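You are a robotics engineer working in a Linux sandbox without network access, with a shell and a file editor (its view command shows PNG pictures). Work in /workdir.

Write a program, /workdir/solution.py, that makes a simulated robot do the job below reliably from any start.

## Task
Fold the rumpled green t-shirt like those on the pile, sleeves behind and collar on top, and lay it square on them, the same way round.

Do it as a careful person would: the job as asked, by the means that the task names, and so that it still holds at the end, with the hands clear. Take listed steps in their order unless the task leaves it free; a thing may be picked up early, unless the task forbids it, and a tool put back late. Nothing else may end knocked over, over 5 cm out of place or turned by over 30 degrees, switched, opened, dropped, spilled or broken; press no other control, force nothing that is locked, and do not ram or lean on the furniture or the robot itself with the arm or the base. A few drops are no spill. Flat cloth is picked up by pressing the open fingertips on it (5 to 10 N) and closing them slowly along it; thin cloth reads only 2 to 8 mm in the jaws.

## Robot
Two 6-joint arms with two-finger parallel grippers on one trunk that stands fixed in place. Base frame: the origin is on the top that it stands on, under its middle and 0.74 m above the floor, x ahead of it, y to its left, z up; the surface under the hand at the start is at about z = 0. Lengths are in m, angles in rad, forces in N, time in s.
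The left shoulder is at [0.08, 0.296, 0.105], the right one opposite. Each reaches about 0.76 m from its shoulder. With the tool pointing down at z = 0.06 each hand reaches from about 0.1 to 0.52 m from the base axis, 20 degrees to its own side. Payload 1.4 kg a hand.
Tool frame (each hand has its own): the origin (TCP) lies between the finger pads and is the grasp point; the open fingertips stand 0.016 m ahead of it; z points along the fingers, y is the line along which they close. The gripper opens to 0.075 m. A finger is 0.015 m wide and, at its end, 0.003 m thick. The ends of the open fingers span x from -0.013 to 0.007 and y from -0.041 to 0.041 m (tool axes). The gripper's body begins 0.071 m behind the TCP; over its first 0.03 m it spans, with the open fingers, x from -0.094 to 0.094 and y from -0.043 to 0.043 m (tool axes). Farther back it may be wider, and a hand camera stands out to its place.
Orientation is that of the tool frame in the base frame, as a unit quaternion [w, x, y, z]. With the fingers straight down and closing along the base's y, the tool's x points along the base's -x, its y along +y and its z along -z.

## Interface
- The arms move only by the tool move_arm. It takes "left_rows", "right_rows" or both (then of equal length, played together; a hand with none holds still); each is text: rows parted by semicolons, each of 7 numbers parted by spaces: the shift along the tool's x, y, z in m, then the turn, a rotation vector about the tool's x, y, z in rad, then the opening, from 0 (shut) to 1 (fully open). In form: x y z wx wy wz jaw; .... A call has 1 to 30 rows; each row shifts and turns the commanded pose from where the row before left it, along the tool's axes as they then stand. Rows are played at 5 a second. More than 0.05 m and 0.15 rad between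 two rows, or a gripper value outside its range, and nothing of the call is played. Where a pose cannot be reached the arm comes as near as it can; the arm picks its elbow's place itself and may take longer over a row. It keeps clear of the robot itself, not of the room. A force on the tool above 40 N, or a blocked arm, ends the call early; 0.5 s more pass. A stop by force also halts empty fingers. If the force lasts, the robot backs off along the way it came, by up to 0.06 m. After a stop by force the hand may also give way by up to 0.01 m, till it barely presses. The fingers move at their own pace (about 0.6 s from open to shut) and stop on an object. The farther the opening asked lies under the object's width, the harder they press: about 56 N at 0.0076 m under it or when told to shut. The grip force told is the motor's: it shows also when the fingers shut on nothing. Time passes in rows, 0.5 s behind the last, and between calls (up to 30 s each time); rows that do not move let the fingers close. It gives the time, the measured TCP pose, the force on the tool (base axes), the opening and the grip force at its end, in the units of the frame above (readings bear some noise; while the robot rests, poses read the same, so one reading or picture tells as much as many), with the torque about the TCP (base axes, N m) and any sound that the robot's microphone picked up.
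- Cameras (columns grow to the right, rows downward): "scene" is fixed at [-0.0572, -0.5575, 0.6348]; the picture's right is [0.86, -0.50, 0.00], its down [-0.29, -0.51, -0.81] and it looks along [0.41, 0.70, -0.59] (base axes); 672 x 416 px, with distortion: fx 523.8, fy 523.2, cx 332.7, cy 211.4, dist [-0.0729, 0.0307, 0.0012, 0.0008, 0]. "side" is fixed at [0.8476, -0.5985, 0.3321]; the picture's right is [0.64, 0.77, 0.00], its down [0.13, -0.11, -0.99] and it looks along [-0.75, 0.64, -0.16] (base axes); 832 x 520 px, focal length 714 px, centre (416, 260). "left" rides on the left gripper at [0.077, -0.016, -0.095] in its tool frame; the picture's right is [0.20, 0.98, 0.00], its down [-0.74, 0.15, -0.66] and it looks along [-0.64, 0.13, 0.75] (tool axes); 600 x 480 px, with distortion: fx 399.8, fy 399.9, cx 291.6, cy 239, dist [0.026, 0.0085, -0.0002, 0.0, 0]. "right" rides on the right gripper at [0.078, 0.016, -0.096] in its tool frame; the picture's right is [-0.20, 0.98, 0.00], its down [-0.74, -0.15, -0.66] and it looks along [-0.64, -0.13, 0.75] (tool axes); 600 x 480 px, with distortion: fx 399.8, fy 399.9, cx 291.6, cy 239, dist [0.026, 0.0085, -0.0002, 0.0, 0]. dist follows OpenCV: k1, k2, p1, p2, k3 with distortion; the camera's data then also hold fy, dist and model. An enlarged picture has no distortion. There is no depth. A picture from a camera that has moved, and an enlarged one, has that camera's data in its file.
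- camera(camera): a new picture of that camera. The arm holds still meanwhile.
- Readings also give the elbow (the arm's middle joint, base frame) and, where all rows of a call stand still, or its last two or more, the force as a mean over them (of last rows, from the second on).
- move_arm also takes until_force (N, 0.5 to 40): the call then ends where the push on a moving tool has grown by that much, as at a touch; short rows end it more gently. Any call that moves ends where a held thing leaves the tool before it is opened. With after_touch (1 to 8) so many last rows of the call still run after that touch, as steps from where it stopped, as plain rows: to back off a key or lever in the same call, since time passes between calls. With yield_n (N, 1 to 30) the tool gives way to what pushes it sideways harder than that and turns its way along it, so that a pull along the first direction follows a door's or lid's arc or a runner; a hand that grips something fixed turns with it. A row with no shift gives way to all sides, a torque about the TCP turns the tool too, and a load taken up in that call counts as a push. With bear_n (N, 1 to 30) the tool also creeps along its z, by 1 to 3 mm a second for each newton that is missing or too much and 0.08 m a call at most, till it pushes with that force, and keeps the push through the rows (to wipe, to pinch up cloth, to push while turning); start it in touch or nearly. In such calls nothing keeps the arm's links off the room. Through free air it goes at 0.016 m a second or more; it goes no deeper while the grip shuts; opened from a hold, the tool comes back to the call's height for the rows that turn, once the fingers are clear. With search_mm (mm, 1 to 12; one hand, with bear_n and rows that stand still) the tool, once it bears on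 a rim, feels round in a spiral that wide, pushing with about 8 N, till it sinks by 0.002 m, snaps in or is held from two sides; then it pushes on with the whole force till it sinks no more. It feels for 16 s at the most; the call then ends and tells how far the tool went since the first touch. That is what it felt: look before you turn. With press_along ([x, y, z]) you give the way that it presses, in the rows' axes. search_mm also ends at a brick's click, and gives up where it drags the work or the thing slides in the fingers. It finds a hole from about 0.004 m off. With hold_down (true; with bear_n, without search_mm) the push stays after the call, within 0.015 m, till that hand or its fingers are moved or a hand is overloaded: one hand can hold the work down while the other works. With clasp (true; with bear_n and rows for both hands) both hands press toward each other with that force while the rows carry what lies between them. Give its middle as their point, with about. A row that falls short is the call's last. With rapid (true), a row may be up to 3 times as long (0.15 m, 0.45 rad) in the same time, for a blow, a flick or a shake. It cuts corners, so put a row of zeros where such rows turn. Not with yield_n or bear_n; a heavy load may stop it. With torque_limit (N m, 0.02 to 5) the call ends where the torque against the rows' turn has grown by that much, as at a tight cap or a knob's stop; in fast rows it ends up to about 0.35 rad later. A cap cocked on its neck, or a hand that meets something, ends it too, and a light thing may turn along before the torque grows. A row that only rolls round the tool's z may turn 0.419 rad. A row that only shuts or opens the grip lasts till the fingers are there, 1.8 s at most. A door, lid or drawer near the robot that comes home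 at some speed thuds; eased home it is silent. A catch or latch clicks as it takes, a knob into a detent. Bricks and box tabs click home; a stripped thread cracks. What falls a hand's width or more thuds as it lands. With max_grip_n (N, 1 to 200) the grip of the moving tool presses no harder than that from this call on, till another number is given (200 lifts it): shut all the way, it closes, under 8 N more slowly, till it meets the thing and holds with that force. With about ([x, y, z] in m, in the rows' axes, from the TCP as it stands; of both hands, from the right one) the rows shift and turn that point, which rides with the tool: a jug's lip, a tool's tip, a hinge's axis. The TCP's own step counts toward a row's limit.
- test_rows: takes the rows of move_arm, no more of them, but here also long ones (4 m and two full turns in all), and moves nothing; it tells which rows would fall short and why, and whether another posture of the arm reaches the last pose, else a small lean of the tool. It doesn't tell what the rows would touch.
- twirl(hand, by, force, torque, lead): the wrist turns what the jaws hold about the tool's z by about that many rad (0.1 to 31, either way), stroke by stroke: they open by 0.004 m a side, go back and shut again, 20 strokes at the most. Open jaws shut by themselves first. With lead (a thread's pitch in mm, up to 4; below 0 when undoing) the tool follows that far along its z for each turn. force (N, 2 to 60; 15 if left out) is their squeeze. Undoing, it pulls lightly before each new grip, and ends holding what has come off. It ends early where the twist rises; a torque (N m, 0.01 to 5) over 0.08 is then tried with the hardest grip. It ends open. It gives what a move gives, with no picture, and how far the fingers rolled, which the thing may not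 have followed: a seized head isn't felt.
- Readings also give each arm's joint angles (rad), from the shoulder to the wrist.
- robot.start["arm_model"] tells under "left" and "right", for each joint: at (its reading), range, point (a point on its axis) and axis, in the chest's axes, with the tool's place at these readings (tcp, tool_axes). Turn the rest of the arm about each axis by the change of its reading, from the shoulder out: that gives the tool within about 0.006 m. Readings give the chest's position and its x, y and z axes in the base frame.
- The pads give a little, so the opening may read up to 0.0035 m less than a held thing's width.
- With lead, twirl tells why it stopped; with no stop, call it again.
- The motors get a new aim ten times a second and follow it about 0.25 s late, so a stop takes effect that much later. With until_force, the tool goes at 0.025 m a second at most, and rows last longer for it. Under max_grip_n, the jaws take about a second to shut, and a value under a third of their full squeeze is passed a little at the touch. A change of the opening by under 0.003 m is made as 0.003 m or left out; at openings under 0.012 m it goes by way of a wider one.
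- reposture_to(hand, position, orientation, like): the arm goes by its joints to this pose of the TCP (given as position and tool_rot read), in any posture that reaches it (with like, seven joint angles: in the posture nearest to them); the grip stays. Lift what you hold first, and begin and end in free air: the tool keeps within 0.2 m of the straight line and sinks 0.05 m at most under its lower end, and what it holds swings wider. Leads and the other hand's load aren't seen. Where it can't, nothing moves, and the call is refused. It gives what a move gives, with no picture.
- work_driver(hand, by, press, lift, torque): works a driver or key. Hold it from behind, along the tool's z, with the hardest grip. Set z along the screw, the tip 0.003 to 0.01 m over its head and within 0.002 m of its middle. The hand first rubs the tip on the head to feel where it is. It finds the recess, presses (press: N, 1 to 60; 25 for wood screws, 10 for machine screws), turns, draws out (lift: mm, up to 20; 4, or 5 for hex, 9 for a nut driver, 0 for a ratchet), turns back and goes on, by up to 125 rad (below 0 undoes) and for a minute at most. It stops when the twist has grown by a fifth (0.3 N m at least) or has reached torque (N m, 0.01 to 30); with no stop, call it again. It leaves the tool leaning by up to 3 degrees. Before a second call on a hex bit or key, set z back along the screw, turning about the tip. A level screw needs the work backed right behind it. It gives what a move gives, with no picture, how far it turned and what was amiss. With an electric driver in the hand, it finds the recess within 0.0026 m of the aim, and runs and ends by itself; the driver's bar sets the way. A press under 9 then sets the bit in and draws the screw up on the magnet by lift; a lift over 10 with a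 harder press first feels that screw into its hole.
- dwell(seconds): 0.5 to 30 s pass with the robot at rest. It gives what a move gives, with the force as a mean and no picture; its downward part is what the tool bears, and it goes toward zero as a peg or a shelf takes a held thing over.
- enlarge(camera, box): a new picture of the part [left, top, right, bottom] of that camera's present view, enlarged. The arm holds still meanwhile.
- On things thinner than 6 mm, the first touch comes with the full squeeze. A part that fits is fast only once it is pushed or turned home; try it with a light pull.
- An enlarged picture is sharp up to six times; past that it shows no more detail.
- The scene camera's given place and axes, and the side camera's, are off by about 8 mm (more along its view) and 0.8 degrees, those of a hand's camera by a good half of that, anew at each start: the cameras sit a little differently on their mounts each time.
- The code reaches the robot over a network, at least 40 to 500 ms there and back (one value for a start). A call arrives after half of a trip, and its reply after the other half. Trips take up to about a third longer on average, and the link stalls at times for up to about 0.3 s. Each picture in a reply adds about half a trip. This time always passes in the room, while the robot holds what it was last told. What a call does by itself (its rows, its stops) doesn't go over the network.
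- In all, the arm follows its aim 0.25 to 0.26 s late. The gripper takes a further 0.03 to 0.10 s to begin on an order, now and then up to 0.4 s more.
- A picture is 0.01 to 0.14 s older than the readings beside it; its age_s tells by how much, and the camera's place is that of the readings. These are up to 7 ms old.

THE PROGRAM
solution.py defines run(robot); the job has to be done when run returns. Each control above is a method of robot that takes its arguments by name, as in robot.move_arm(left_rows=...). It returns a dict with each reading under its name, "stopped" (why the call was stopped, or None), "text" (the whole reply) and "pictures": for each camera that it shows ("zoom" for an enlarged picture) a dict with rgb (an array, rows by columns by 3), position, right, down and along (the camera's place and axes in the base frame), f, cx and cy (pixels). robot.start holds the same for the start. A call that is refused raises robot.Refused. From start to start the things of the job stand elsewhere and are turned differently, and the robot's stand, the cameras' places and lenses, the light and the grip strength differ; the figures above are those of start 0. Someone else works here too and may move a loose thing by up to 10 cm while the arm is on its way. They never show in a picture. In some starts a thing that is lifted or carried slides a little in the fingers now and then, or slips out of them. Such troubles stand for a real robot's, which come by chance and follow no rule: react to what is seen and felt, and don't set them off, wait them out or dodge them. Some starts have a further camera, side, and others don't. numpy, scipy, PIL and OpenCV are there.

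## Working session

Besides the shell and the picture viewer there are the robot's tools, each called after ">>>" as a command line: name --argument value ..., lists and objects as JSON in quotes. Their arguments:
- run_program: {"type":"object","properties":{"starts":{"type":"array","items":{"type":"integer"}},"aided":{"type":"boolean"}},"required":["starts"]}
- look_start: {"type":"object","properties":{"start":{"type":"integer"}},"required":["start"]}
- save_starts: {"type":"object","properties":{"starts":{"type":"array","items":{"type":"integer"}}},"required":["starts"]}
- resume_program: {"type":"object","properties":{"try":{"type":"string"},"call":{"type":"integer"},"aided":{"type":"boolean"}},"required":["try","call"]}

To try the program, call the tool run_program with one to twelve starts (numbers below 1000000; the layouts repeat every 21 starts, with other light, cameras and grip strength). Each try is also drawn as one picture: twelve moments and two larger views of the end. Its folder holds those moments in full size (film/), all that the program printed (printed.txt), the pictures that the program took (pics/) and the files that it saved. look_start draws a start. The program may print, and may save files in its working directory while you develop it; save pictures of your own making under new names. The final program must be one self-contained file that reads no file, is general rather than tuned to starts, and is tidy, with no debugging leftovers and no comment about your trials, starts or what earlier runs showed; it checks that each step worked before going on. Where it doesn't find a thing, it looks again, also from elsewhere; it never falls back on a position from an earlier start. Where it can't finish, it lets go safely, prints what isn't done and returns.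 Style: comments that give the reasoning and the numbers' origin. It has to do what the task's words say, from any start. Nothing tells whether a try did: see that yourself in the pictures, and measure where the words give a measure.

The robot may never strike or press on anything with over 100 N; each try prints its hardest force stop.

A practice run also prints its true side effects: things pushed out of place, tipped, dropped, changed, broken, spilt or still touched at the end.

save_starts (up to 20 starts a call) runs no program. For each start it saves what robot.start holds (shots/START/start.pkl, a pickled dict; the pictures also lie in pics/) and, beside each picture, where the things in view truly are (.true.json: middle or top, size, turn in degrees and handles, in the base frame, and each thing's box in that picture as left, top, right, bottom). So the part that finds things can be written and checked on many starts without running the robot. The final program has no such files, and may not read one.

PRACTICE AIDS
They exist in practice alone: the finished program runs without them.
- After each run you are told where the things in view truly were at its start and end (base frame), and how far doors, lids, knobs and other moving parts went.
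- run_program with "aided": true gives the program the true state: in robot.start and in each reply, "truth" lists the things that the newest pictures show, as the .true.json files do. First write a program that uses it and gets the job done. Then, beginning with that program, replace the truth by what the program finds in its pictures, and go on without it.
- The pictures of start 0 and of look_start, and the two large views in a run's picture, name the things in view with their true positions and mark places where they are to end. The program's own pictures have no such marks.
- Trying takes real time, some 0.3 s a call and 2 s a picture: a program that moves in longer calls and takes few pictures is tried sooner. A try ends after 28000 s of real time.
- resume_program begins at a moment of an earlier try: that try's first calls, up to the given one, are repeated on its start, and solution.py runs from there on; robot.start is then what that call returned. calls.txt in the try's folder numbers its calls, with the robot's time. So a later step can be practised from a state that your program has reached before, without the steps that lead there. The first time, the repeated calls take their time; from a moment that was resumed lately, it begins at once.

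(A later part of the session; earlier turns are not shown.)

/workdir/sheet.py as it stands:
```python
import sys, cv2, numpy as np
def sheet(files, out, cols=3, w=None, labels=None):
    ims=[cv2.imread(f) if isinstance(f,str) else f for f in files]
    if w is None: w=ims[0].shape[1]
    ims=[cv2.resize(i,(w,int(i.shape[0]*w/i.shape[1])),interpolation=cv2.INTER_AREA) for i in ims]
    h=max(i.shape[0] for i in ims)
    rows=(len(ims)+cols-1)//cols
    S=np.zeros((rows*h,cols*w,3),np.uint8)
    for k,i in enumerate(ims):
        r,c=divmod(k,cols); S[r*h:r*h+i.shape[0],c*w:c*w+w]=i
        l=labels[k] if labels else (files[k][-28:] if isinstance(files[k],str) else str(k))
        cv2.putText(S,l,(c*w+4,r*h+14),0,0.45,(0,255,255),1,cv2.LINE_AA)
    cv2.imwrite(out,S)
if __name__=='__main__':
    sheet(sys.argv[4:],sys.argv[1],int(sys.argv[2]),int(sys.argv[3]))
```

View /workdir/v/a.png

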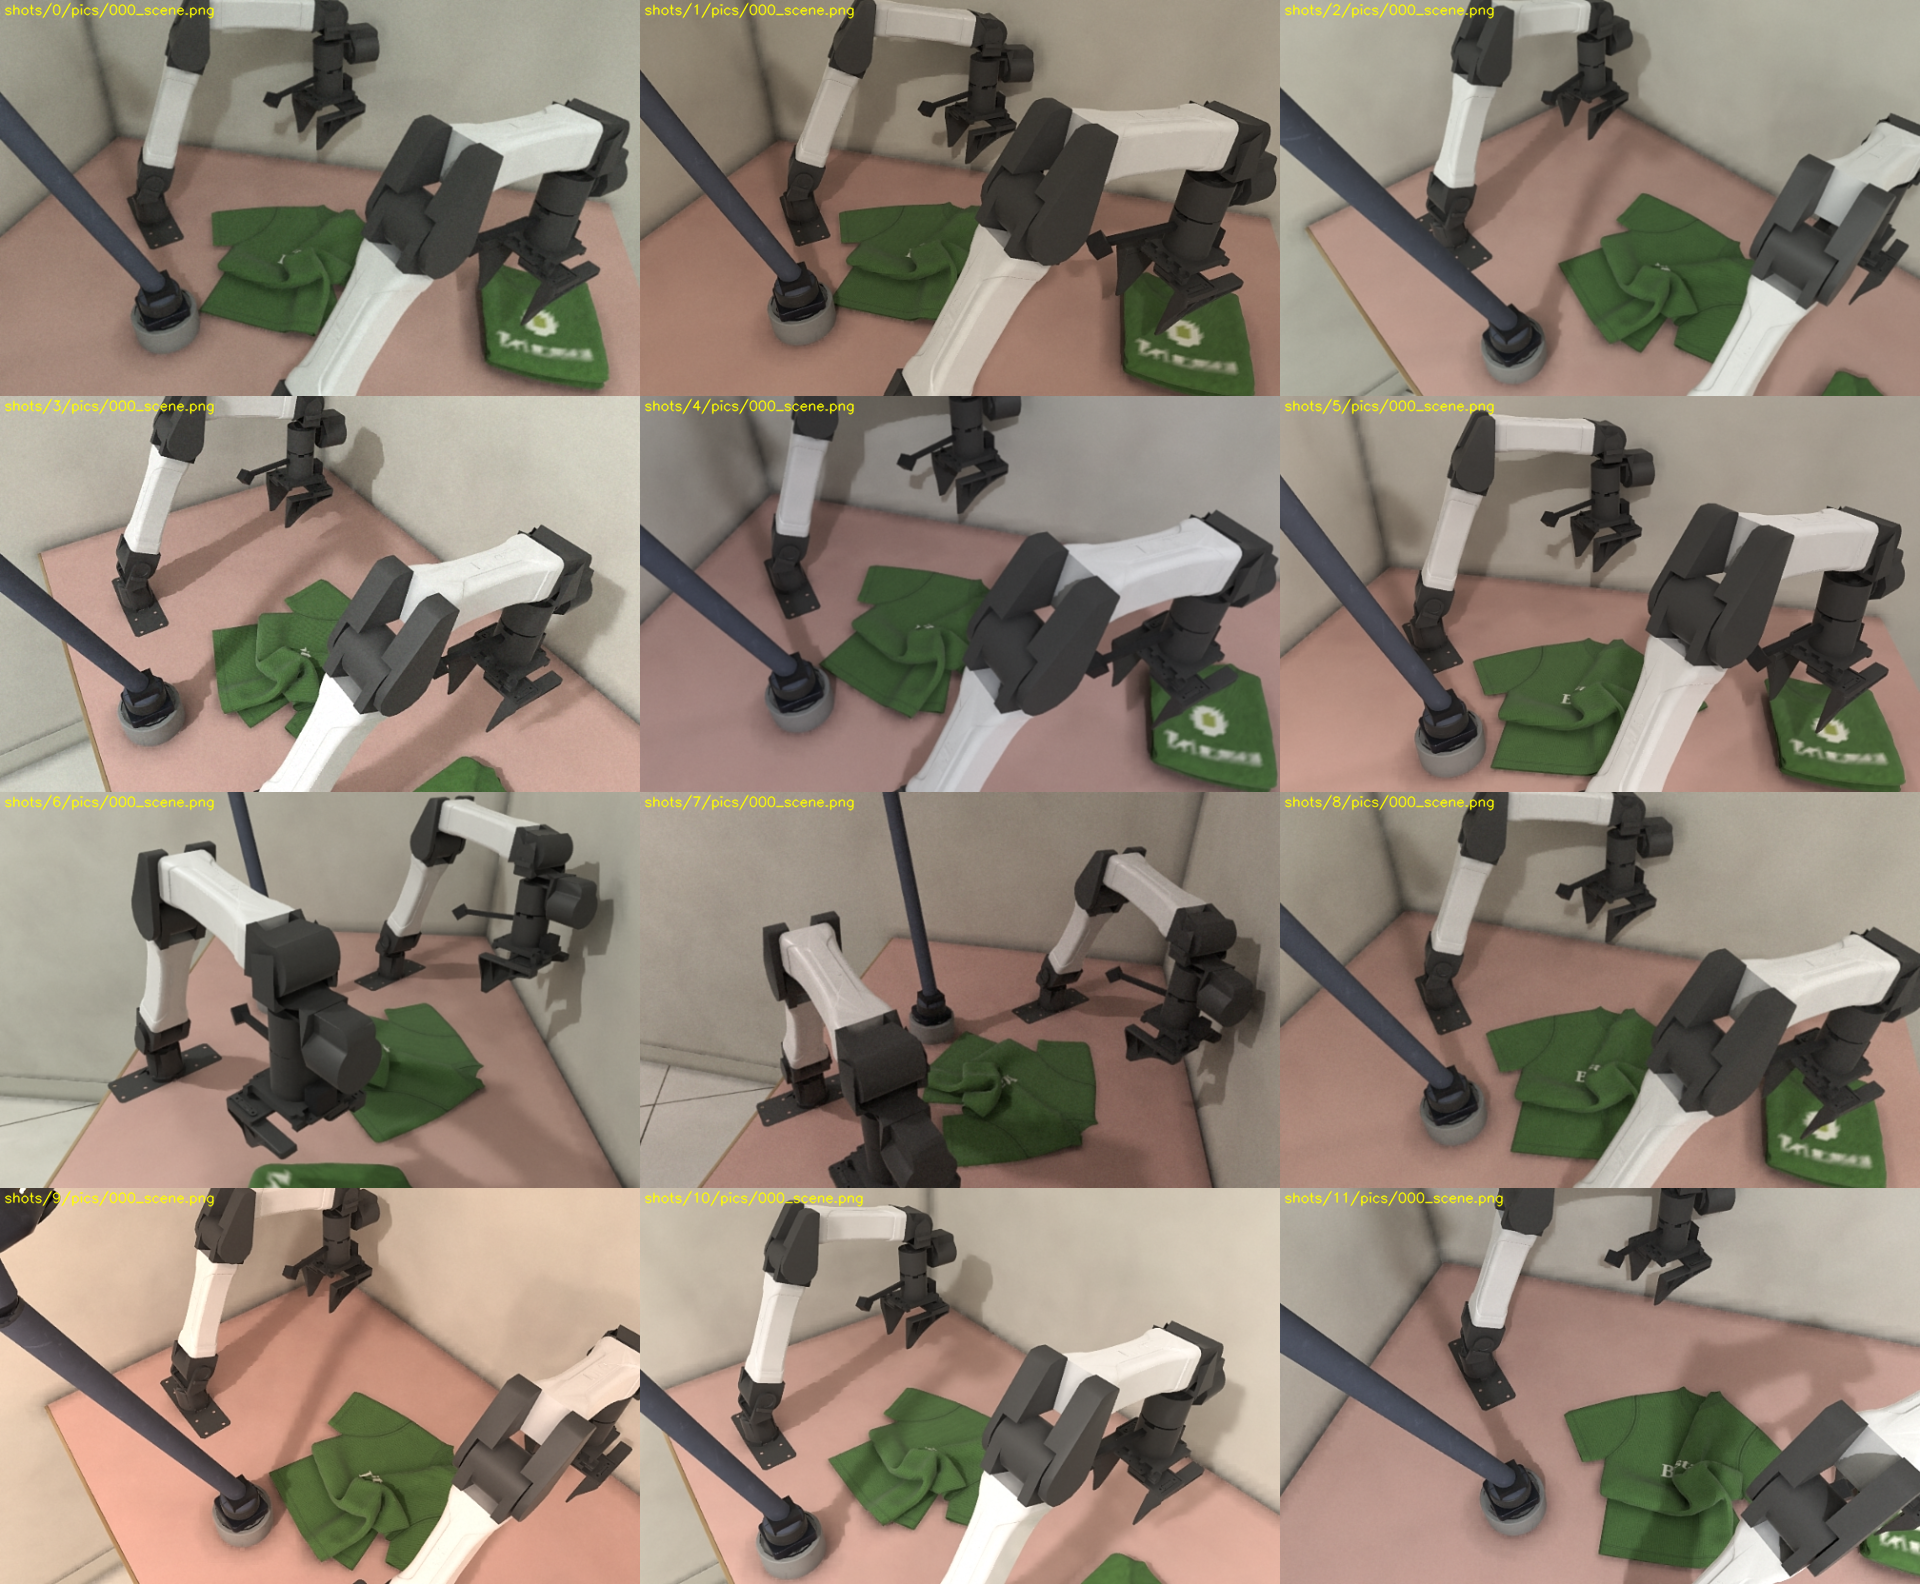

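View /workdir/v/b.png

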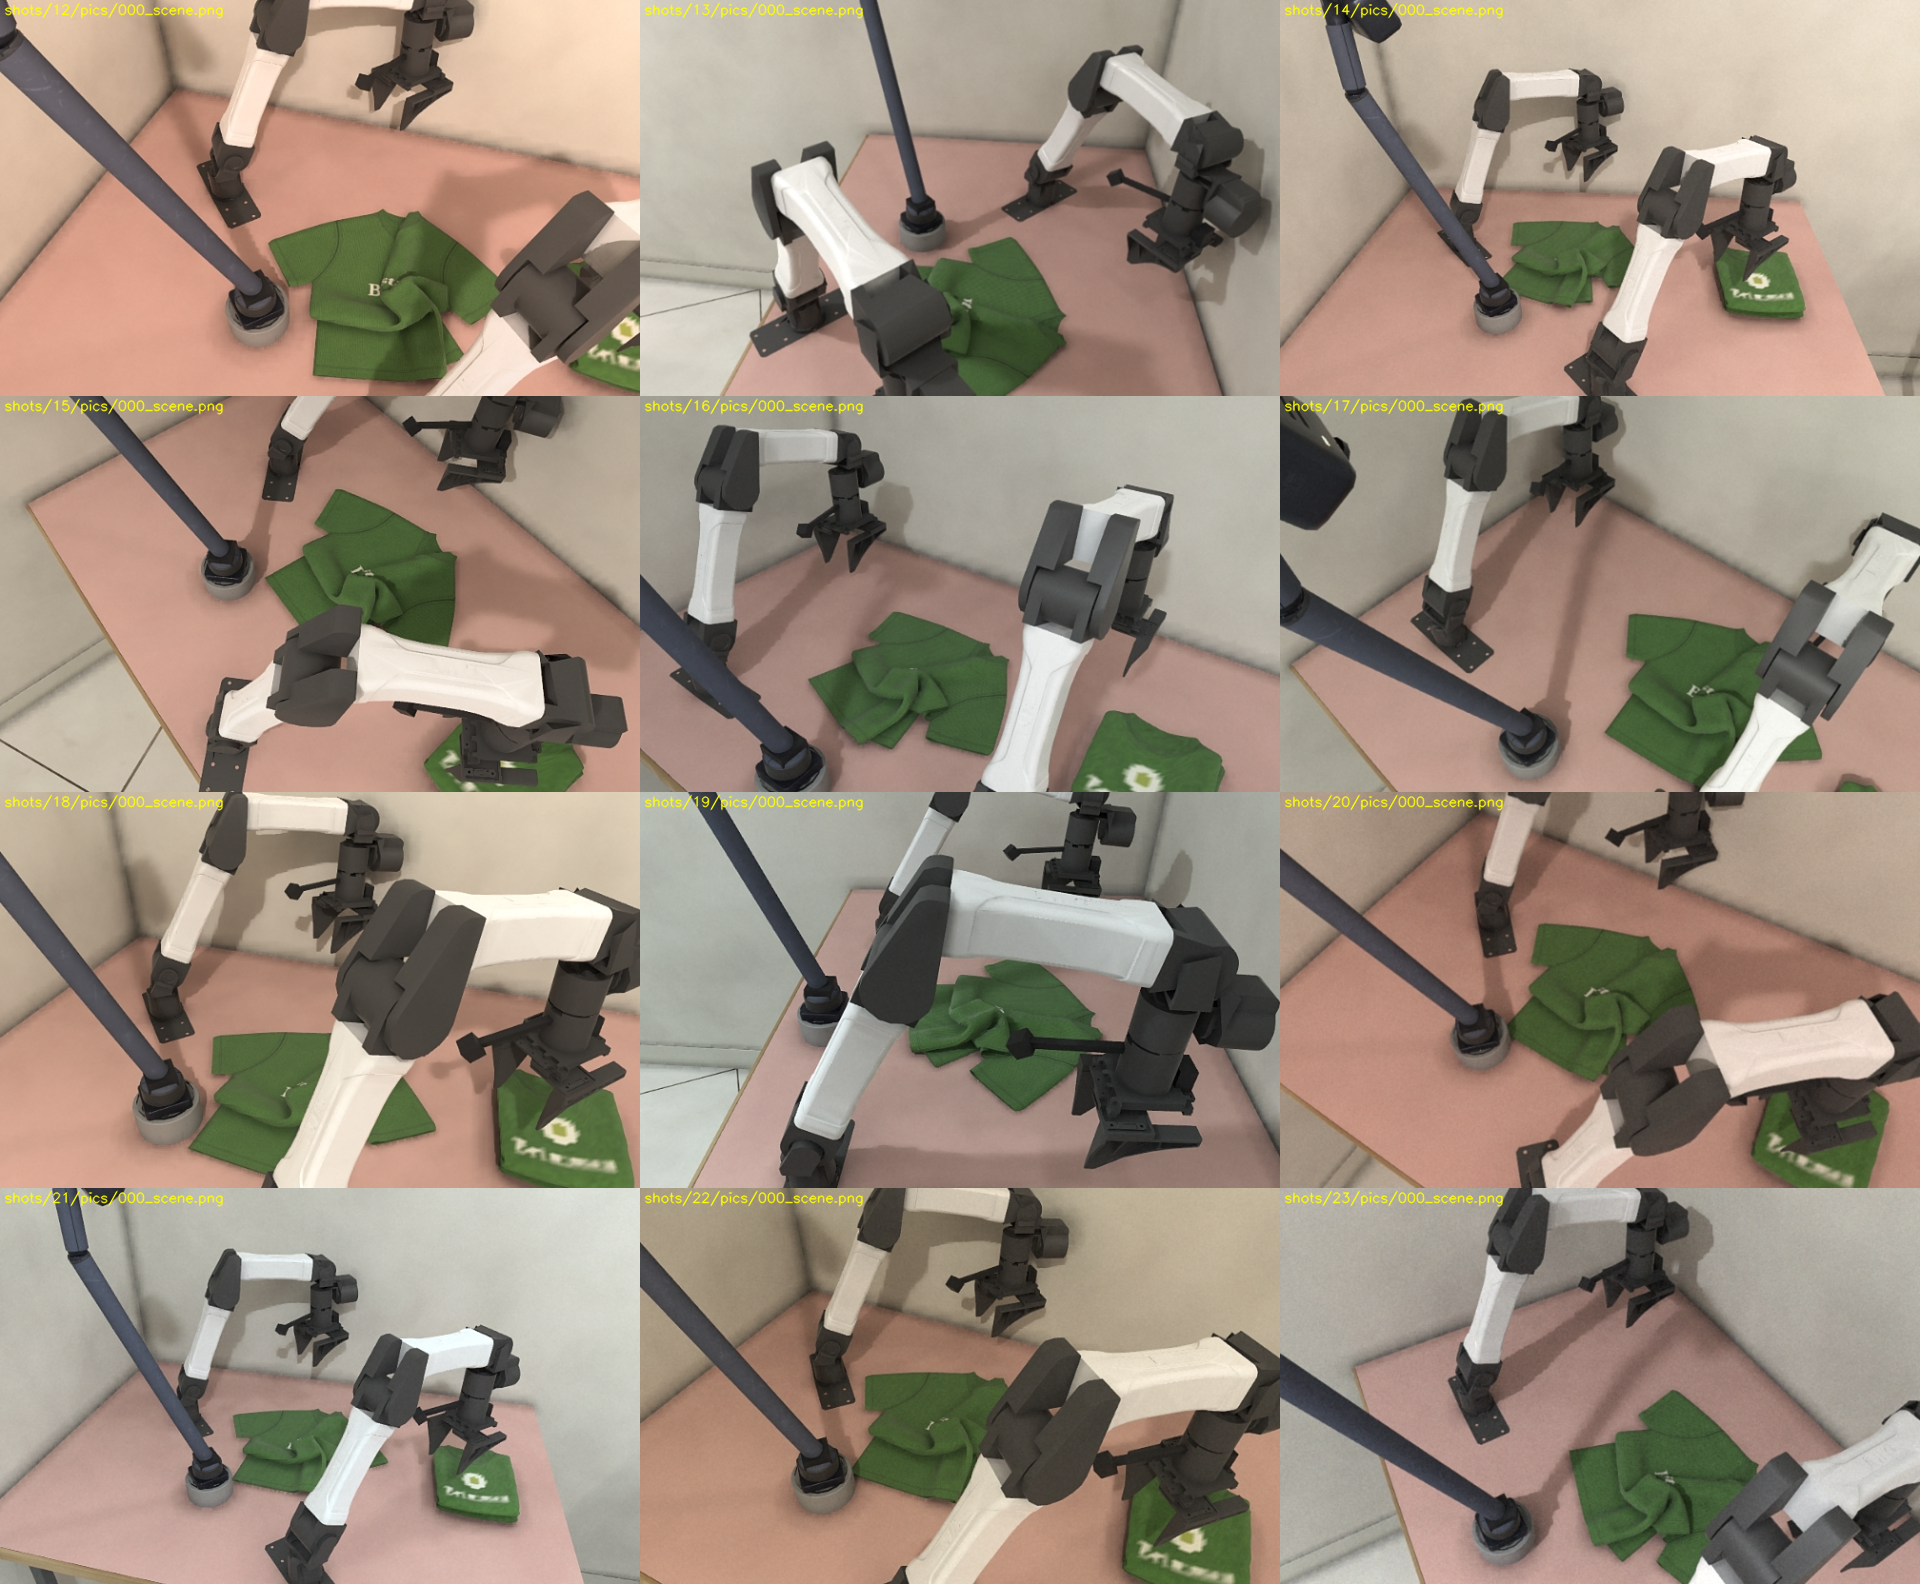

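```bash
cd /workdir; python3 - <<'E'
import json,glob,pickle,numpy as np
for i in range(21):
    for t in json.load(open(f'shots/{i}/pics/000_scene.true.json'))['things']:
        if t['name']=='green t-shirt':
            c=np.array(t['centre'][:2]); n=np.array(t['neck'][:2]); a=np.arctan2(*(n-c)[::-1])
            R=np.array([[np.cos(a),np.sin(a)],[-np.sin(a),np.cos(a)]])
            print(i,c,n,round(np.degrees(a)),[(R@(np.array(p[:2])-c)).round(3).tolist() for p in t['own_corners']], t['lies_open'])
    d=pickle.load(open(f'shots/{i}/start.pkl','rb'))
    print('    ',d['left_position'],d['right_position'],list(d['pictures']), d['pictures']['side']['position'] if 'side' in d['pictures'] else None, d['pictures']['scene']['f'],d['pictures']['left']['f'])
E
python3 sheet.py v/a.png 4 480 $(for i in 0 2 3 4 5 9 11 17; do echo shots/$i/pics/000_left.png shots/$i/pics/000_right.png; done)
```

```text
0 [0.252 0.024] [0.404 0.105] 28 [[-0.182, 0.08], [-0.081, -0.138], [0.066, -0.198], [0.042, 0.232]] 0.64
     [0.3852, 0.2225, 0.1409] [0.398, -0.2964, 0.1282] ['scene', 'right', 'left', 'side'] [ 0.8476 -0.5985  0.3321] 523.8 399.8
1 [0.238 0.058] [0.38  0.155] 34 [[-0.182, 0.079], [-0.082, -0.138], [0.065, -0.199], [0.042, 0.232]] 0.63
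     [0.3881, 0.2202, 0.1149] [0.398, -0.2957, 0.1205] ['scene', 'right', 'left', 'side'] [ 0.9384 -0.4331  0.4797] 523.8 399.8
2 [ 0.291 -0.058] [ 0.44  -0.145] -30 [[-0.183, 0.081], [-0.082, -0.137], [0.065, -0.198], [0.042, 0.232]] 0.63
     [0.3968, 0.2956, 0.1152] [0.3974, -0.2961, 0.1204] ['scene', 'right', 'left', 'side'] [-0.6648 -0.7178  0.3539] 523.8 399.8
3 [ 0.274 -0.023] [ 0.42  -0.115] -32 [[-0.182, 0.079], [-0.082, -0.139], [0.066, -0.198], [0.041, 0.231]] 0.64
     [0.3982, 0.2958, 0.1068] [0.3978, -0.2961, 0.12] ['scene', 'right', 'left', 'side'] [ 0.4739 -1.0147  0.6372] 523.8 399.8
4 [0.243 0.03 ] [0.41  0.068] 13 [[-0.182, 0.082], [-0.082, -0.137], [0.063, -0.199], [0.042, 0.231]] 0.63
     [0.3874, 0.2204, 0.1493] [0.3958, -0.2962, 0.1232] ['scene', 'right', 'left', 'side'] [ 0.943  -0.4189  0.4753] 523.8 399.8
5 [ 0.228 -0.015] [0.365 0.09 ] 37 [[-0.182, 0.08], [-0.082, -0.138], [0.066, -0.199], [0.043, 0.232]] 0.64
     [0.3863, 0.2222, 0.1371] [0.3964, -0.2963, 0.122] ['scene', 'right', 'left', 'side'] [ 0.87   -0.5666  0.3475] 523.8 399.8
6 [0.289 0.022] [0.444 0.097] 26 [[-0.182, 0.08], [-0.082, -0.137], [0.065, -0.198], [0.042, 0.232]] 0.64
     [0.385, 0.2213, 0.1443] [0.3969, -0.2965, 0.121] ['scene', 'right', 'left', 'side'] [ 0.2353 -0.7939  0.359 ] 523.8 399.8
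7 [0.238 0.024] [0.407 0.06 ] 12 [[-0.182, 0.081], [-0.081, -0.137], [0.065, -0.198], [0.042, 0.232]] 0.64
     [0.3869, 0.2208, 0.1252] [0.3971, -0.2961, 0.1207] ['scene', 'right', 'left', 'side'] [-0.2169 -0.5935  0.3154] 523.8 399.8
8 [ 0.244 -0.036] [0.371 0.08 ] 42 [[-0.181, 0.082], [-0.083, -0.137], [0.064, -0.199], [0.043, 0.232]] 0.64
     [0.3871, 0.2212, 0.1255] [0.3982, -0.2958, 0.1206] ['scene', 'right', 'left', 'side'] [ 0.9578 -0.4676  0.3244] 523.8 399.8
9 [ 0.221 -0.092] [ 0.378 -0.162] -24 [[-0.183, 0.081], [-0.082, -0.137], [0.065, -0.199], [0.042, 0.231]] 0.64
     [0.396, 0.2958, 0.1178] [0.3954, -0.2964, 0.1238] ['scene', 'right', 'left', 'side'] [-0.7859 -0.4933  0.5354] 523.8 399.8
10 [0.291 0.029] [ 0.457 -0.016] -15 [[-0.183, 0.081], [-0.082, -0.137], [0.065, -0.198], [0.042, 0.232]] 0.64
     [0.3963, 0.2958, 0.1155] [0.3971, -0.2956, 0.1211] ['scene', 'right', 'left', 'side'] [-0.4625 -0.877   0.3645] 523.8 399.8
11 [ 0.269 -0.09 ] [0.407 0.014] 37 [[-0.182, 0.079], [-0.081, -0.138], [0.066, -0.199], [0.042, 0.232]] 0.64
     [0.3871, 0.2209, 0.1295] [0.3973, -0.2964, 0.1206] ['scene', 'right', 'left', 'side'] [ 1.2342 -0.6593  0.4131] 523.8 399.8
12 [ 0.219 -0.058] [0.343 0.062] 44 [[-0.182, 0.08], [-0.082, -0.138], [0.065, -0.198], [0.042, 0.232]] 0.64
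     [0.3868, 0.2202, 0.1319] [0.3974, -0.296, 0.1211] ['scene', 'right', 'left', 'side'] [ 0.9119 -0.4492  0.4801] 523.8 399.8
13 [ 0.229 -0.064] [0.372 0.032] 34 [[-0.182, 0.08], [-0.082, -0.138], [0.065, -0.199], [0.042, 0.231]] 0.64
     [0.388, 0.221, 0.1195] [0.397, -0.2958, 0.1208] ['scene', 'right', 'left', 'side'] [-0.2406 -0.5526  0.3193] 523.8 399.8
14 [0.235 0.057] [0.403 0.096] 13 [[-0.182, 0.081], [-0.082, -0.137], [0.065, -0.199], [0.043, 0.232]] 0.63
     [0.3862, 0.2212, 0.1381] [0.397, -0.2966, 0.1209] ['scene', 'right', 'left', 'side'] [ 0.897  -0.4908  0.4733] 523.8 399.8
15 [0.265 0.02 ] [0.418 0.099] 27 [[-0.183, 0.08], [-0.081, -0.138], [0.066, -0.199], [0.041, 0.232]] 0.64
     [0.3884, 0.2199, 0.1106] [0.3971, -0.2961, 0.1205] ['scene', 'right', 'left', 'side'] [ 0.9816 -0.4183  0.383 ] 523.8 399.8
16 [0.282 0.003] [ 0.425 -0.092] -34 [[-0.183, 0.079], [-0.081, -0.138], [0.066, -0.199], [0.04, 0.232]] 0.64
     [0.3937, 0.2961, 0.1175] [0.3952, -0.2964, 0.123] ['scene', 'right', 'left', 'side'] [-0.6763 -1.0707  0.7994] 523.8 399.8
17 [ 0.279 -0.172] [ 0.45  -0.191] -6 [[-0.182, 0.08], [-0.082, -0.138], [0.065, -0.199], [0.043, 0.232]] 0.64
     [0.3976, 0.2954, 0.1078] [0.3953, -0.296, 0.1235] ['scene', 'right', 'left', 'side'] [ 0.0855 -0.748   0.4542] 523.8 399.8
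18 [ 0.208 -0.052] [0.359 0.031] 29 [[-0.182, 0.082], [-0.082, -0.137], [0.064, -0.199], [0.043, 0.232]] 0.63
     [0.3863, 0.2155, 0.1287] [0.3995, -0.2963, 0.1273] ['scene', 'right', 'left', 'side'] [-0.7533 -1.0656  0.5304] 523.8 399.8
19 [0.3   0.038] [0.471 0.017] -7 [[-0.182, 0.08], [-0.082, -0.138], [0.066, -0.198], [0.042, 0.232]] 0.64
     [0.3972, 0.2953, 0.1141] [0.3975, -0.2959, 0.1206] ['scene', 'right', 'left', 'side'] [-0.2865 -0.5722  0.3221] 523.8 399.8
20 [0.235 0.037] [0.387 0.118] 28 [[-0.182, 0.08], [-0.081, -0.138], [0.066, -0.199], [0.042, 0.232]] 0.63
     [0.3865, 0.2214, 0.1372] [0.3972, -0.2963, 0.121] ['scene', 'right', 'left', 'side'] [ 0.2344 -1.08    0.6214] 523.8 399.8
```

View /workdir/v/a.png

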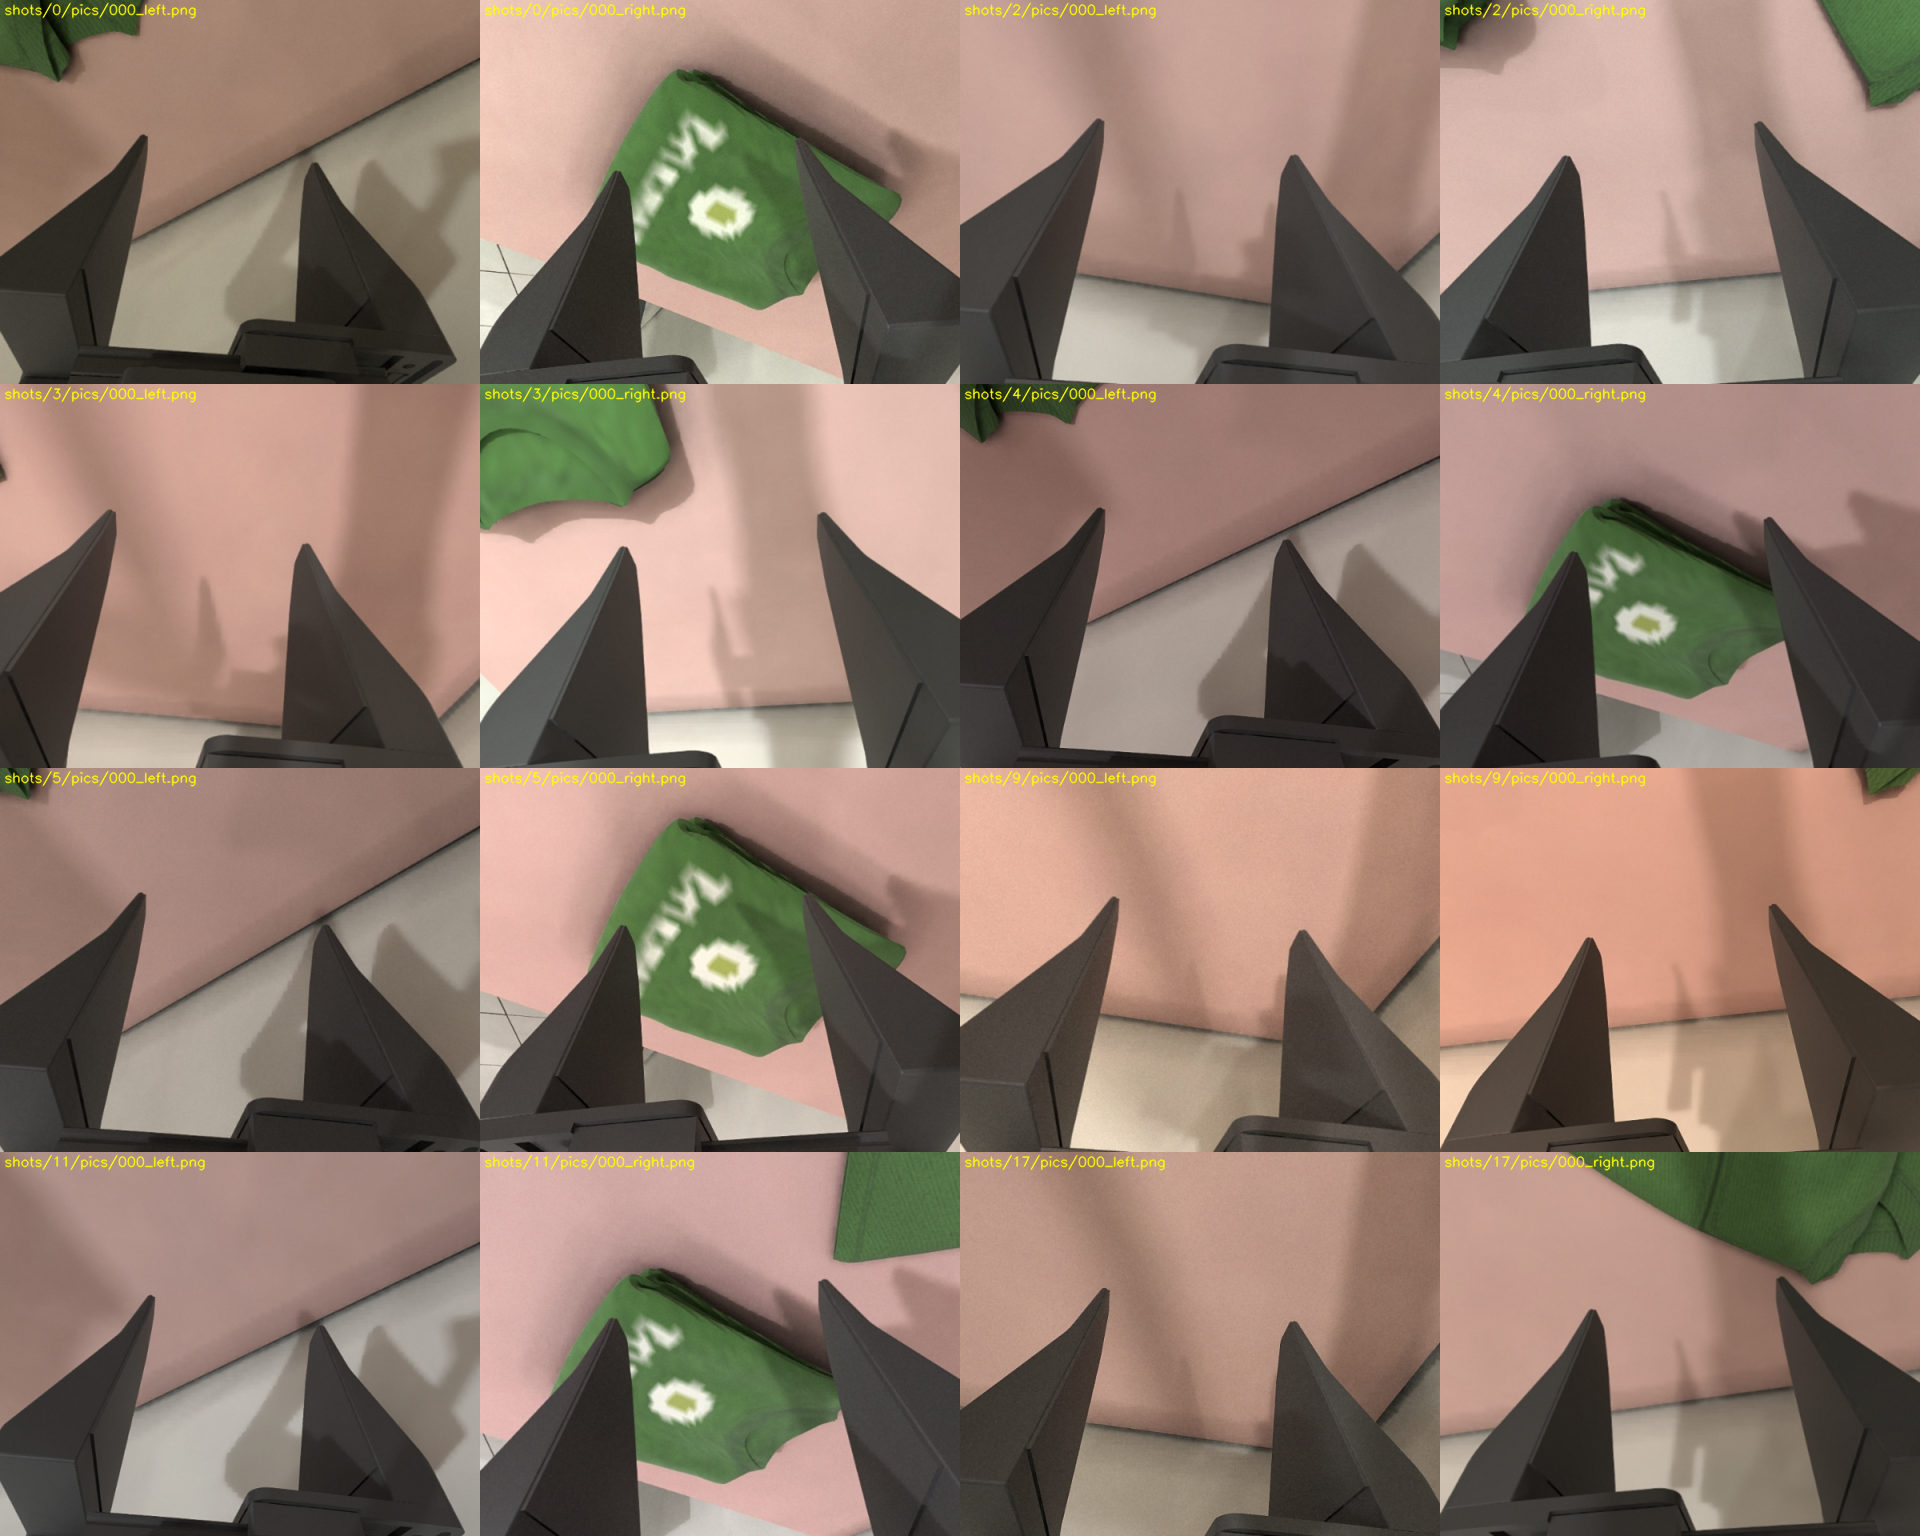

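```bash
cd /workdir; cat > kin.py <<'E'
import numpy as np, pickle
from scipy.spatial.transform import Rotation as Rot
def rv(v): return Rot.from_rotvec(v).as_matrix()
class Kin:
    def __init__(s,m,chest=(0,0,0.1049)):
        k=[0,1,3,4,5,6]
        s.at=np.array(m['at'])[k]; s.rng=np.array(m['range'])[k]
        s.pt=np.array(m['point'])[k]+chest; s.ax=np.array(m['axis'])[k]; s.ax/=np.linalg.norm(s.ax,axis=1)[:,None]
        s.tcp=np.array(m['tcp'])+chest; s.R0=Rot.from_matrix(np.array(m['tool_axes']).T).as_matrix()
    def fk(s,q,full=False):
        R=np.eye(3); t=np.zeros(3); P=[];A=[]
        for i in range(6):
            P.append(R@s.pt[i]+t); A.append(R@s.ax[i])
            a=s.ax[i]; th=q[i]-s.at[i]
            K=np.array([[0,-a[2],a[1]],[a[2],0,-a[0]],[-a[1],a[0],0]])
            r=np.eye(3)+np.sin(th)*K+(1-np.cos(th))*K@K
            t=R@(s.pt[i]-r@s.pt[i])+t; R=R@r
        p=R@s.tcp+t; Rt=R@s.R0
        return (p,Rt,np.array(P),np.array(A)) if full else (p,Rt)
    def ik(s,p,R,q=None,it=60):
        q=s.at.copy() if q is None else q.copy()
        for _ in range(it):
            pc,Rc,P,A=s.fk(q,True)
            e=np.r_[p-pc,0.2*Rot.from_matrix(R@Rc.T).as_rotvec()]
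            if np.linalg.norm(e)<2e-4: break
            J=np.r_[np.cross(A,pc-P).T,0.2*A.T]
            dq=J.T@np.linalg.solve(J@J.T+1e-4*np.eye(6),e)
            q=np.clip(q+dq*min(1,0.4/np.abs(dq).max()),s.rng[:,0],s.rng[:,1])
        return q,np.linalg.norm(e)
def load(i=2):
    d=pickle.load(open(f'/workdir/shots/{i}/start.pkl','rb'))
    return {h:Kin(d['arm_model'][h]) for h in('left','right')}
E
python3 - <<'E'
from kin import *
K=load(); k=K['right']
D=np.diag([-1,1,-1.])
print(k.fk(k.at), k.at)
print('min pitch from vertical (deg), rows z, cols r from base axis')
rs=np.arange(0.1,0.8,0.05); print('     ',' '.join(f'{r:4.2f}' for r in rs))
for z in [0.02,0.06,0.1,0.15,0.2,0.25,0.3,0.35,0.4,0.45,0.5,0.55]:
    row=[]
    for r in rs:
        best='  --'
        for pit in range(0,100,5):
            q,e=k.ik(np.array([0.06+r,-0.3,z]),rv([0,-np.radians(pit),0])@D)
            if e<1e-3: best=f'{pit:4d}';break
        row.append(best)
    print(f'{z:4.2f} ',' '.join(row))
E
```

```text
(array([ 0.3972, -0.2962,  0.1205]), array([[-0.99952242,  0.00258412, -0.03079375],
       [ 0.00241621,  0.99998202,  0.00548873],
       [ 0.03080738,  0.00541171, -0.99951069]])) [0.00733 0.4592  1.28125 1.43187 1.56504 0.0096 ]
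min pitch from vertical (deg), rows z, cols r from base axis
      0.10 0.15 0.20 0.25 0.30 0.35 0.40 0.45 0.50 0.55 0.60 0.65 0.70 0.75
0.02     0    0    0    0    0    0    0    0   10   20   35   45   55   75
0.06     0    0    0    0    0    0    0    5   15   25   35   45   60   75
0.10     0    0    0    0    0    0    0   10   20   30   40   50   60   80
0.15     0    0    0    0    0    5   10   15   25   35   45   55   65   85
0.20    25   15   10   10   10   10   15   25   30   40   50   60   70   90
0.25    40   30   20   20   20   20   25   30   40   50   60   65   80   95
0.30    50   40   35   30   30   30   35   40   50   55   65   75   85   --
0.35    60   50   45   40   40   45   45   50   60   65   75   85   95   --
0.40    65   60   55   55   50   55   55   60   70   75   80   90   --   --
0.45    75   70   65   65   65   65   70   70   80   85   90   --   --   --
0.50    85   80   75   75   75   75   80   85   90   95   --   --   --   --
0.55    95   90   85   85   85   90   90   95   --   --   --   --   --   --
```

```bash
cd /workdir; cat > ortho.py <<'E'
import numpy as np, cv2, pickle, sys
def project(c,P):
    d=P-c['position']; x=d@c['right']; y=d@c['down']; z=d@c['along']
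    z=np.where(z<1e-3,1e-3,z); x=x/z;y=y/z
    k=c.get('dist')
    if k is not None:
        r2=np.minimum(x*x+y*y,2.0); s=1+k[0]*r2+k[1]*r2*r2+k[4]*r2**3
        x,y=x*s+2*k[2]*x*y+k[3]*(r2+2*x*x), y*s+k[2]*(r2+2*y*y)+2*k[3]*x*y
    return np.stack([c['cx']+c['f']*x,c['cy']+c.get('fy',c['f'])*y],-1)
def ortho(c,z=0,x0=-0.2,x1=0.8,y0=-0.7,y1=0.6,res=0.002,grid=True):
    X,Y=np.meshgrid(np.arange(x1,x0,-res),np.arange(y1,y0,-res),indexing='ij')
    uv=project(c,np.stack([X,Y,np.full_like(X,z)],-1)).astype(np.float32)
    im=cv2.remap(np.ascontiguousarray(c['rgb'][...,::-1]),uv[...,0],uv[...,1],cv2.INTER_LINEAR)
    if grid:
        for x in np.arange(np.ceil(x0*10)/10,x1,0.1):
            for y in np.arange(np.ceil(y0*10)/10,y1,0.1):
                cv2.circle(im,(int(round((y1-y)/res)),int(round((x1-x)/res))),3 if abs(x)+abs(y)<1e-6 else 1,(255,255,0),-1)
    return im
E
python3 - <<'E'
from ortho import *; from sheet import sheet
L=[14,21,15,12,2,10,9,17,16]
sheet([ortho(pickle.load(open(f'shots/{i}/start.pkl','rb'))['pictures']['scene']) for i in L],'v/a.png',3,labels=[str(i) for i in L])
E
```

```text
(no output)
```

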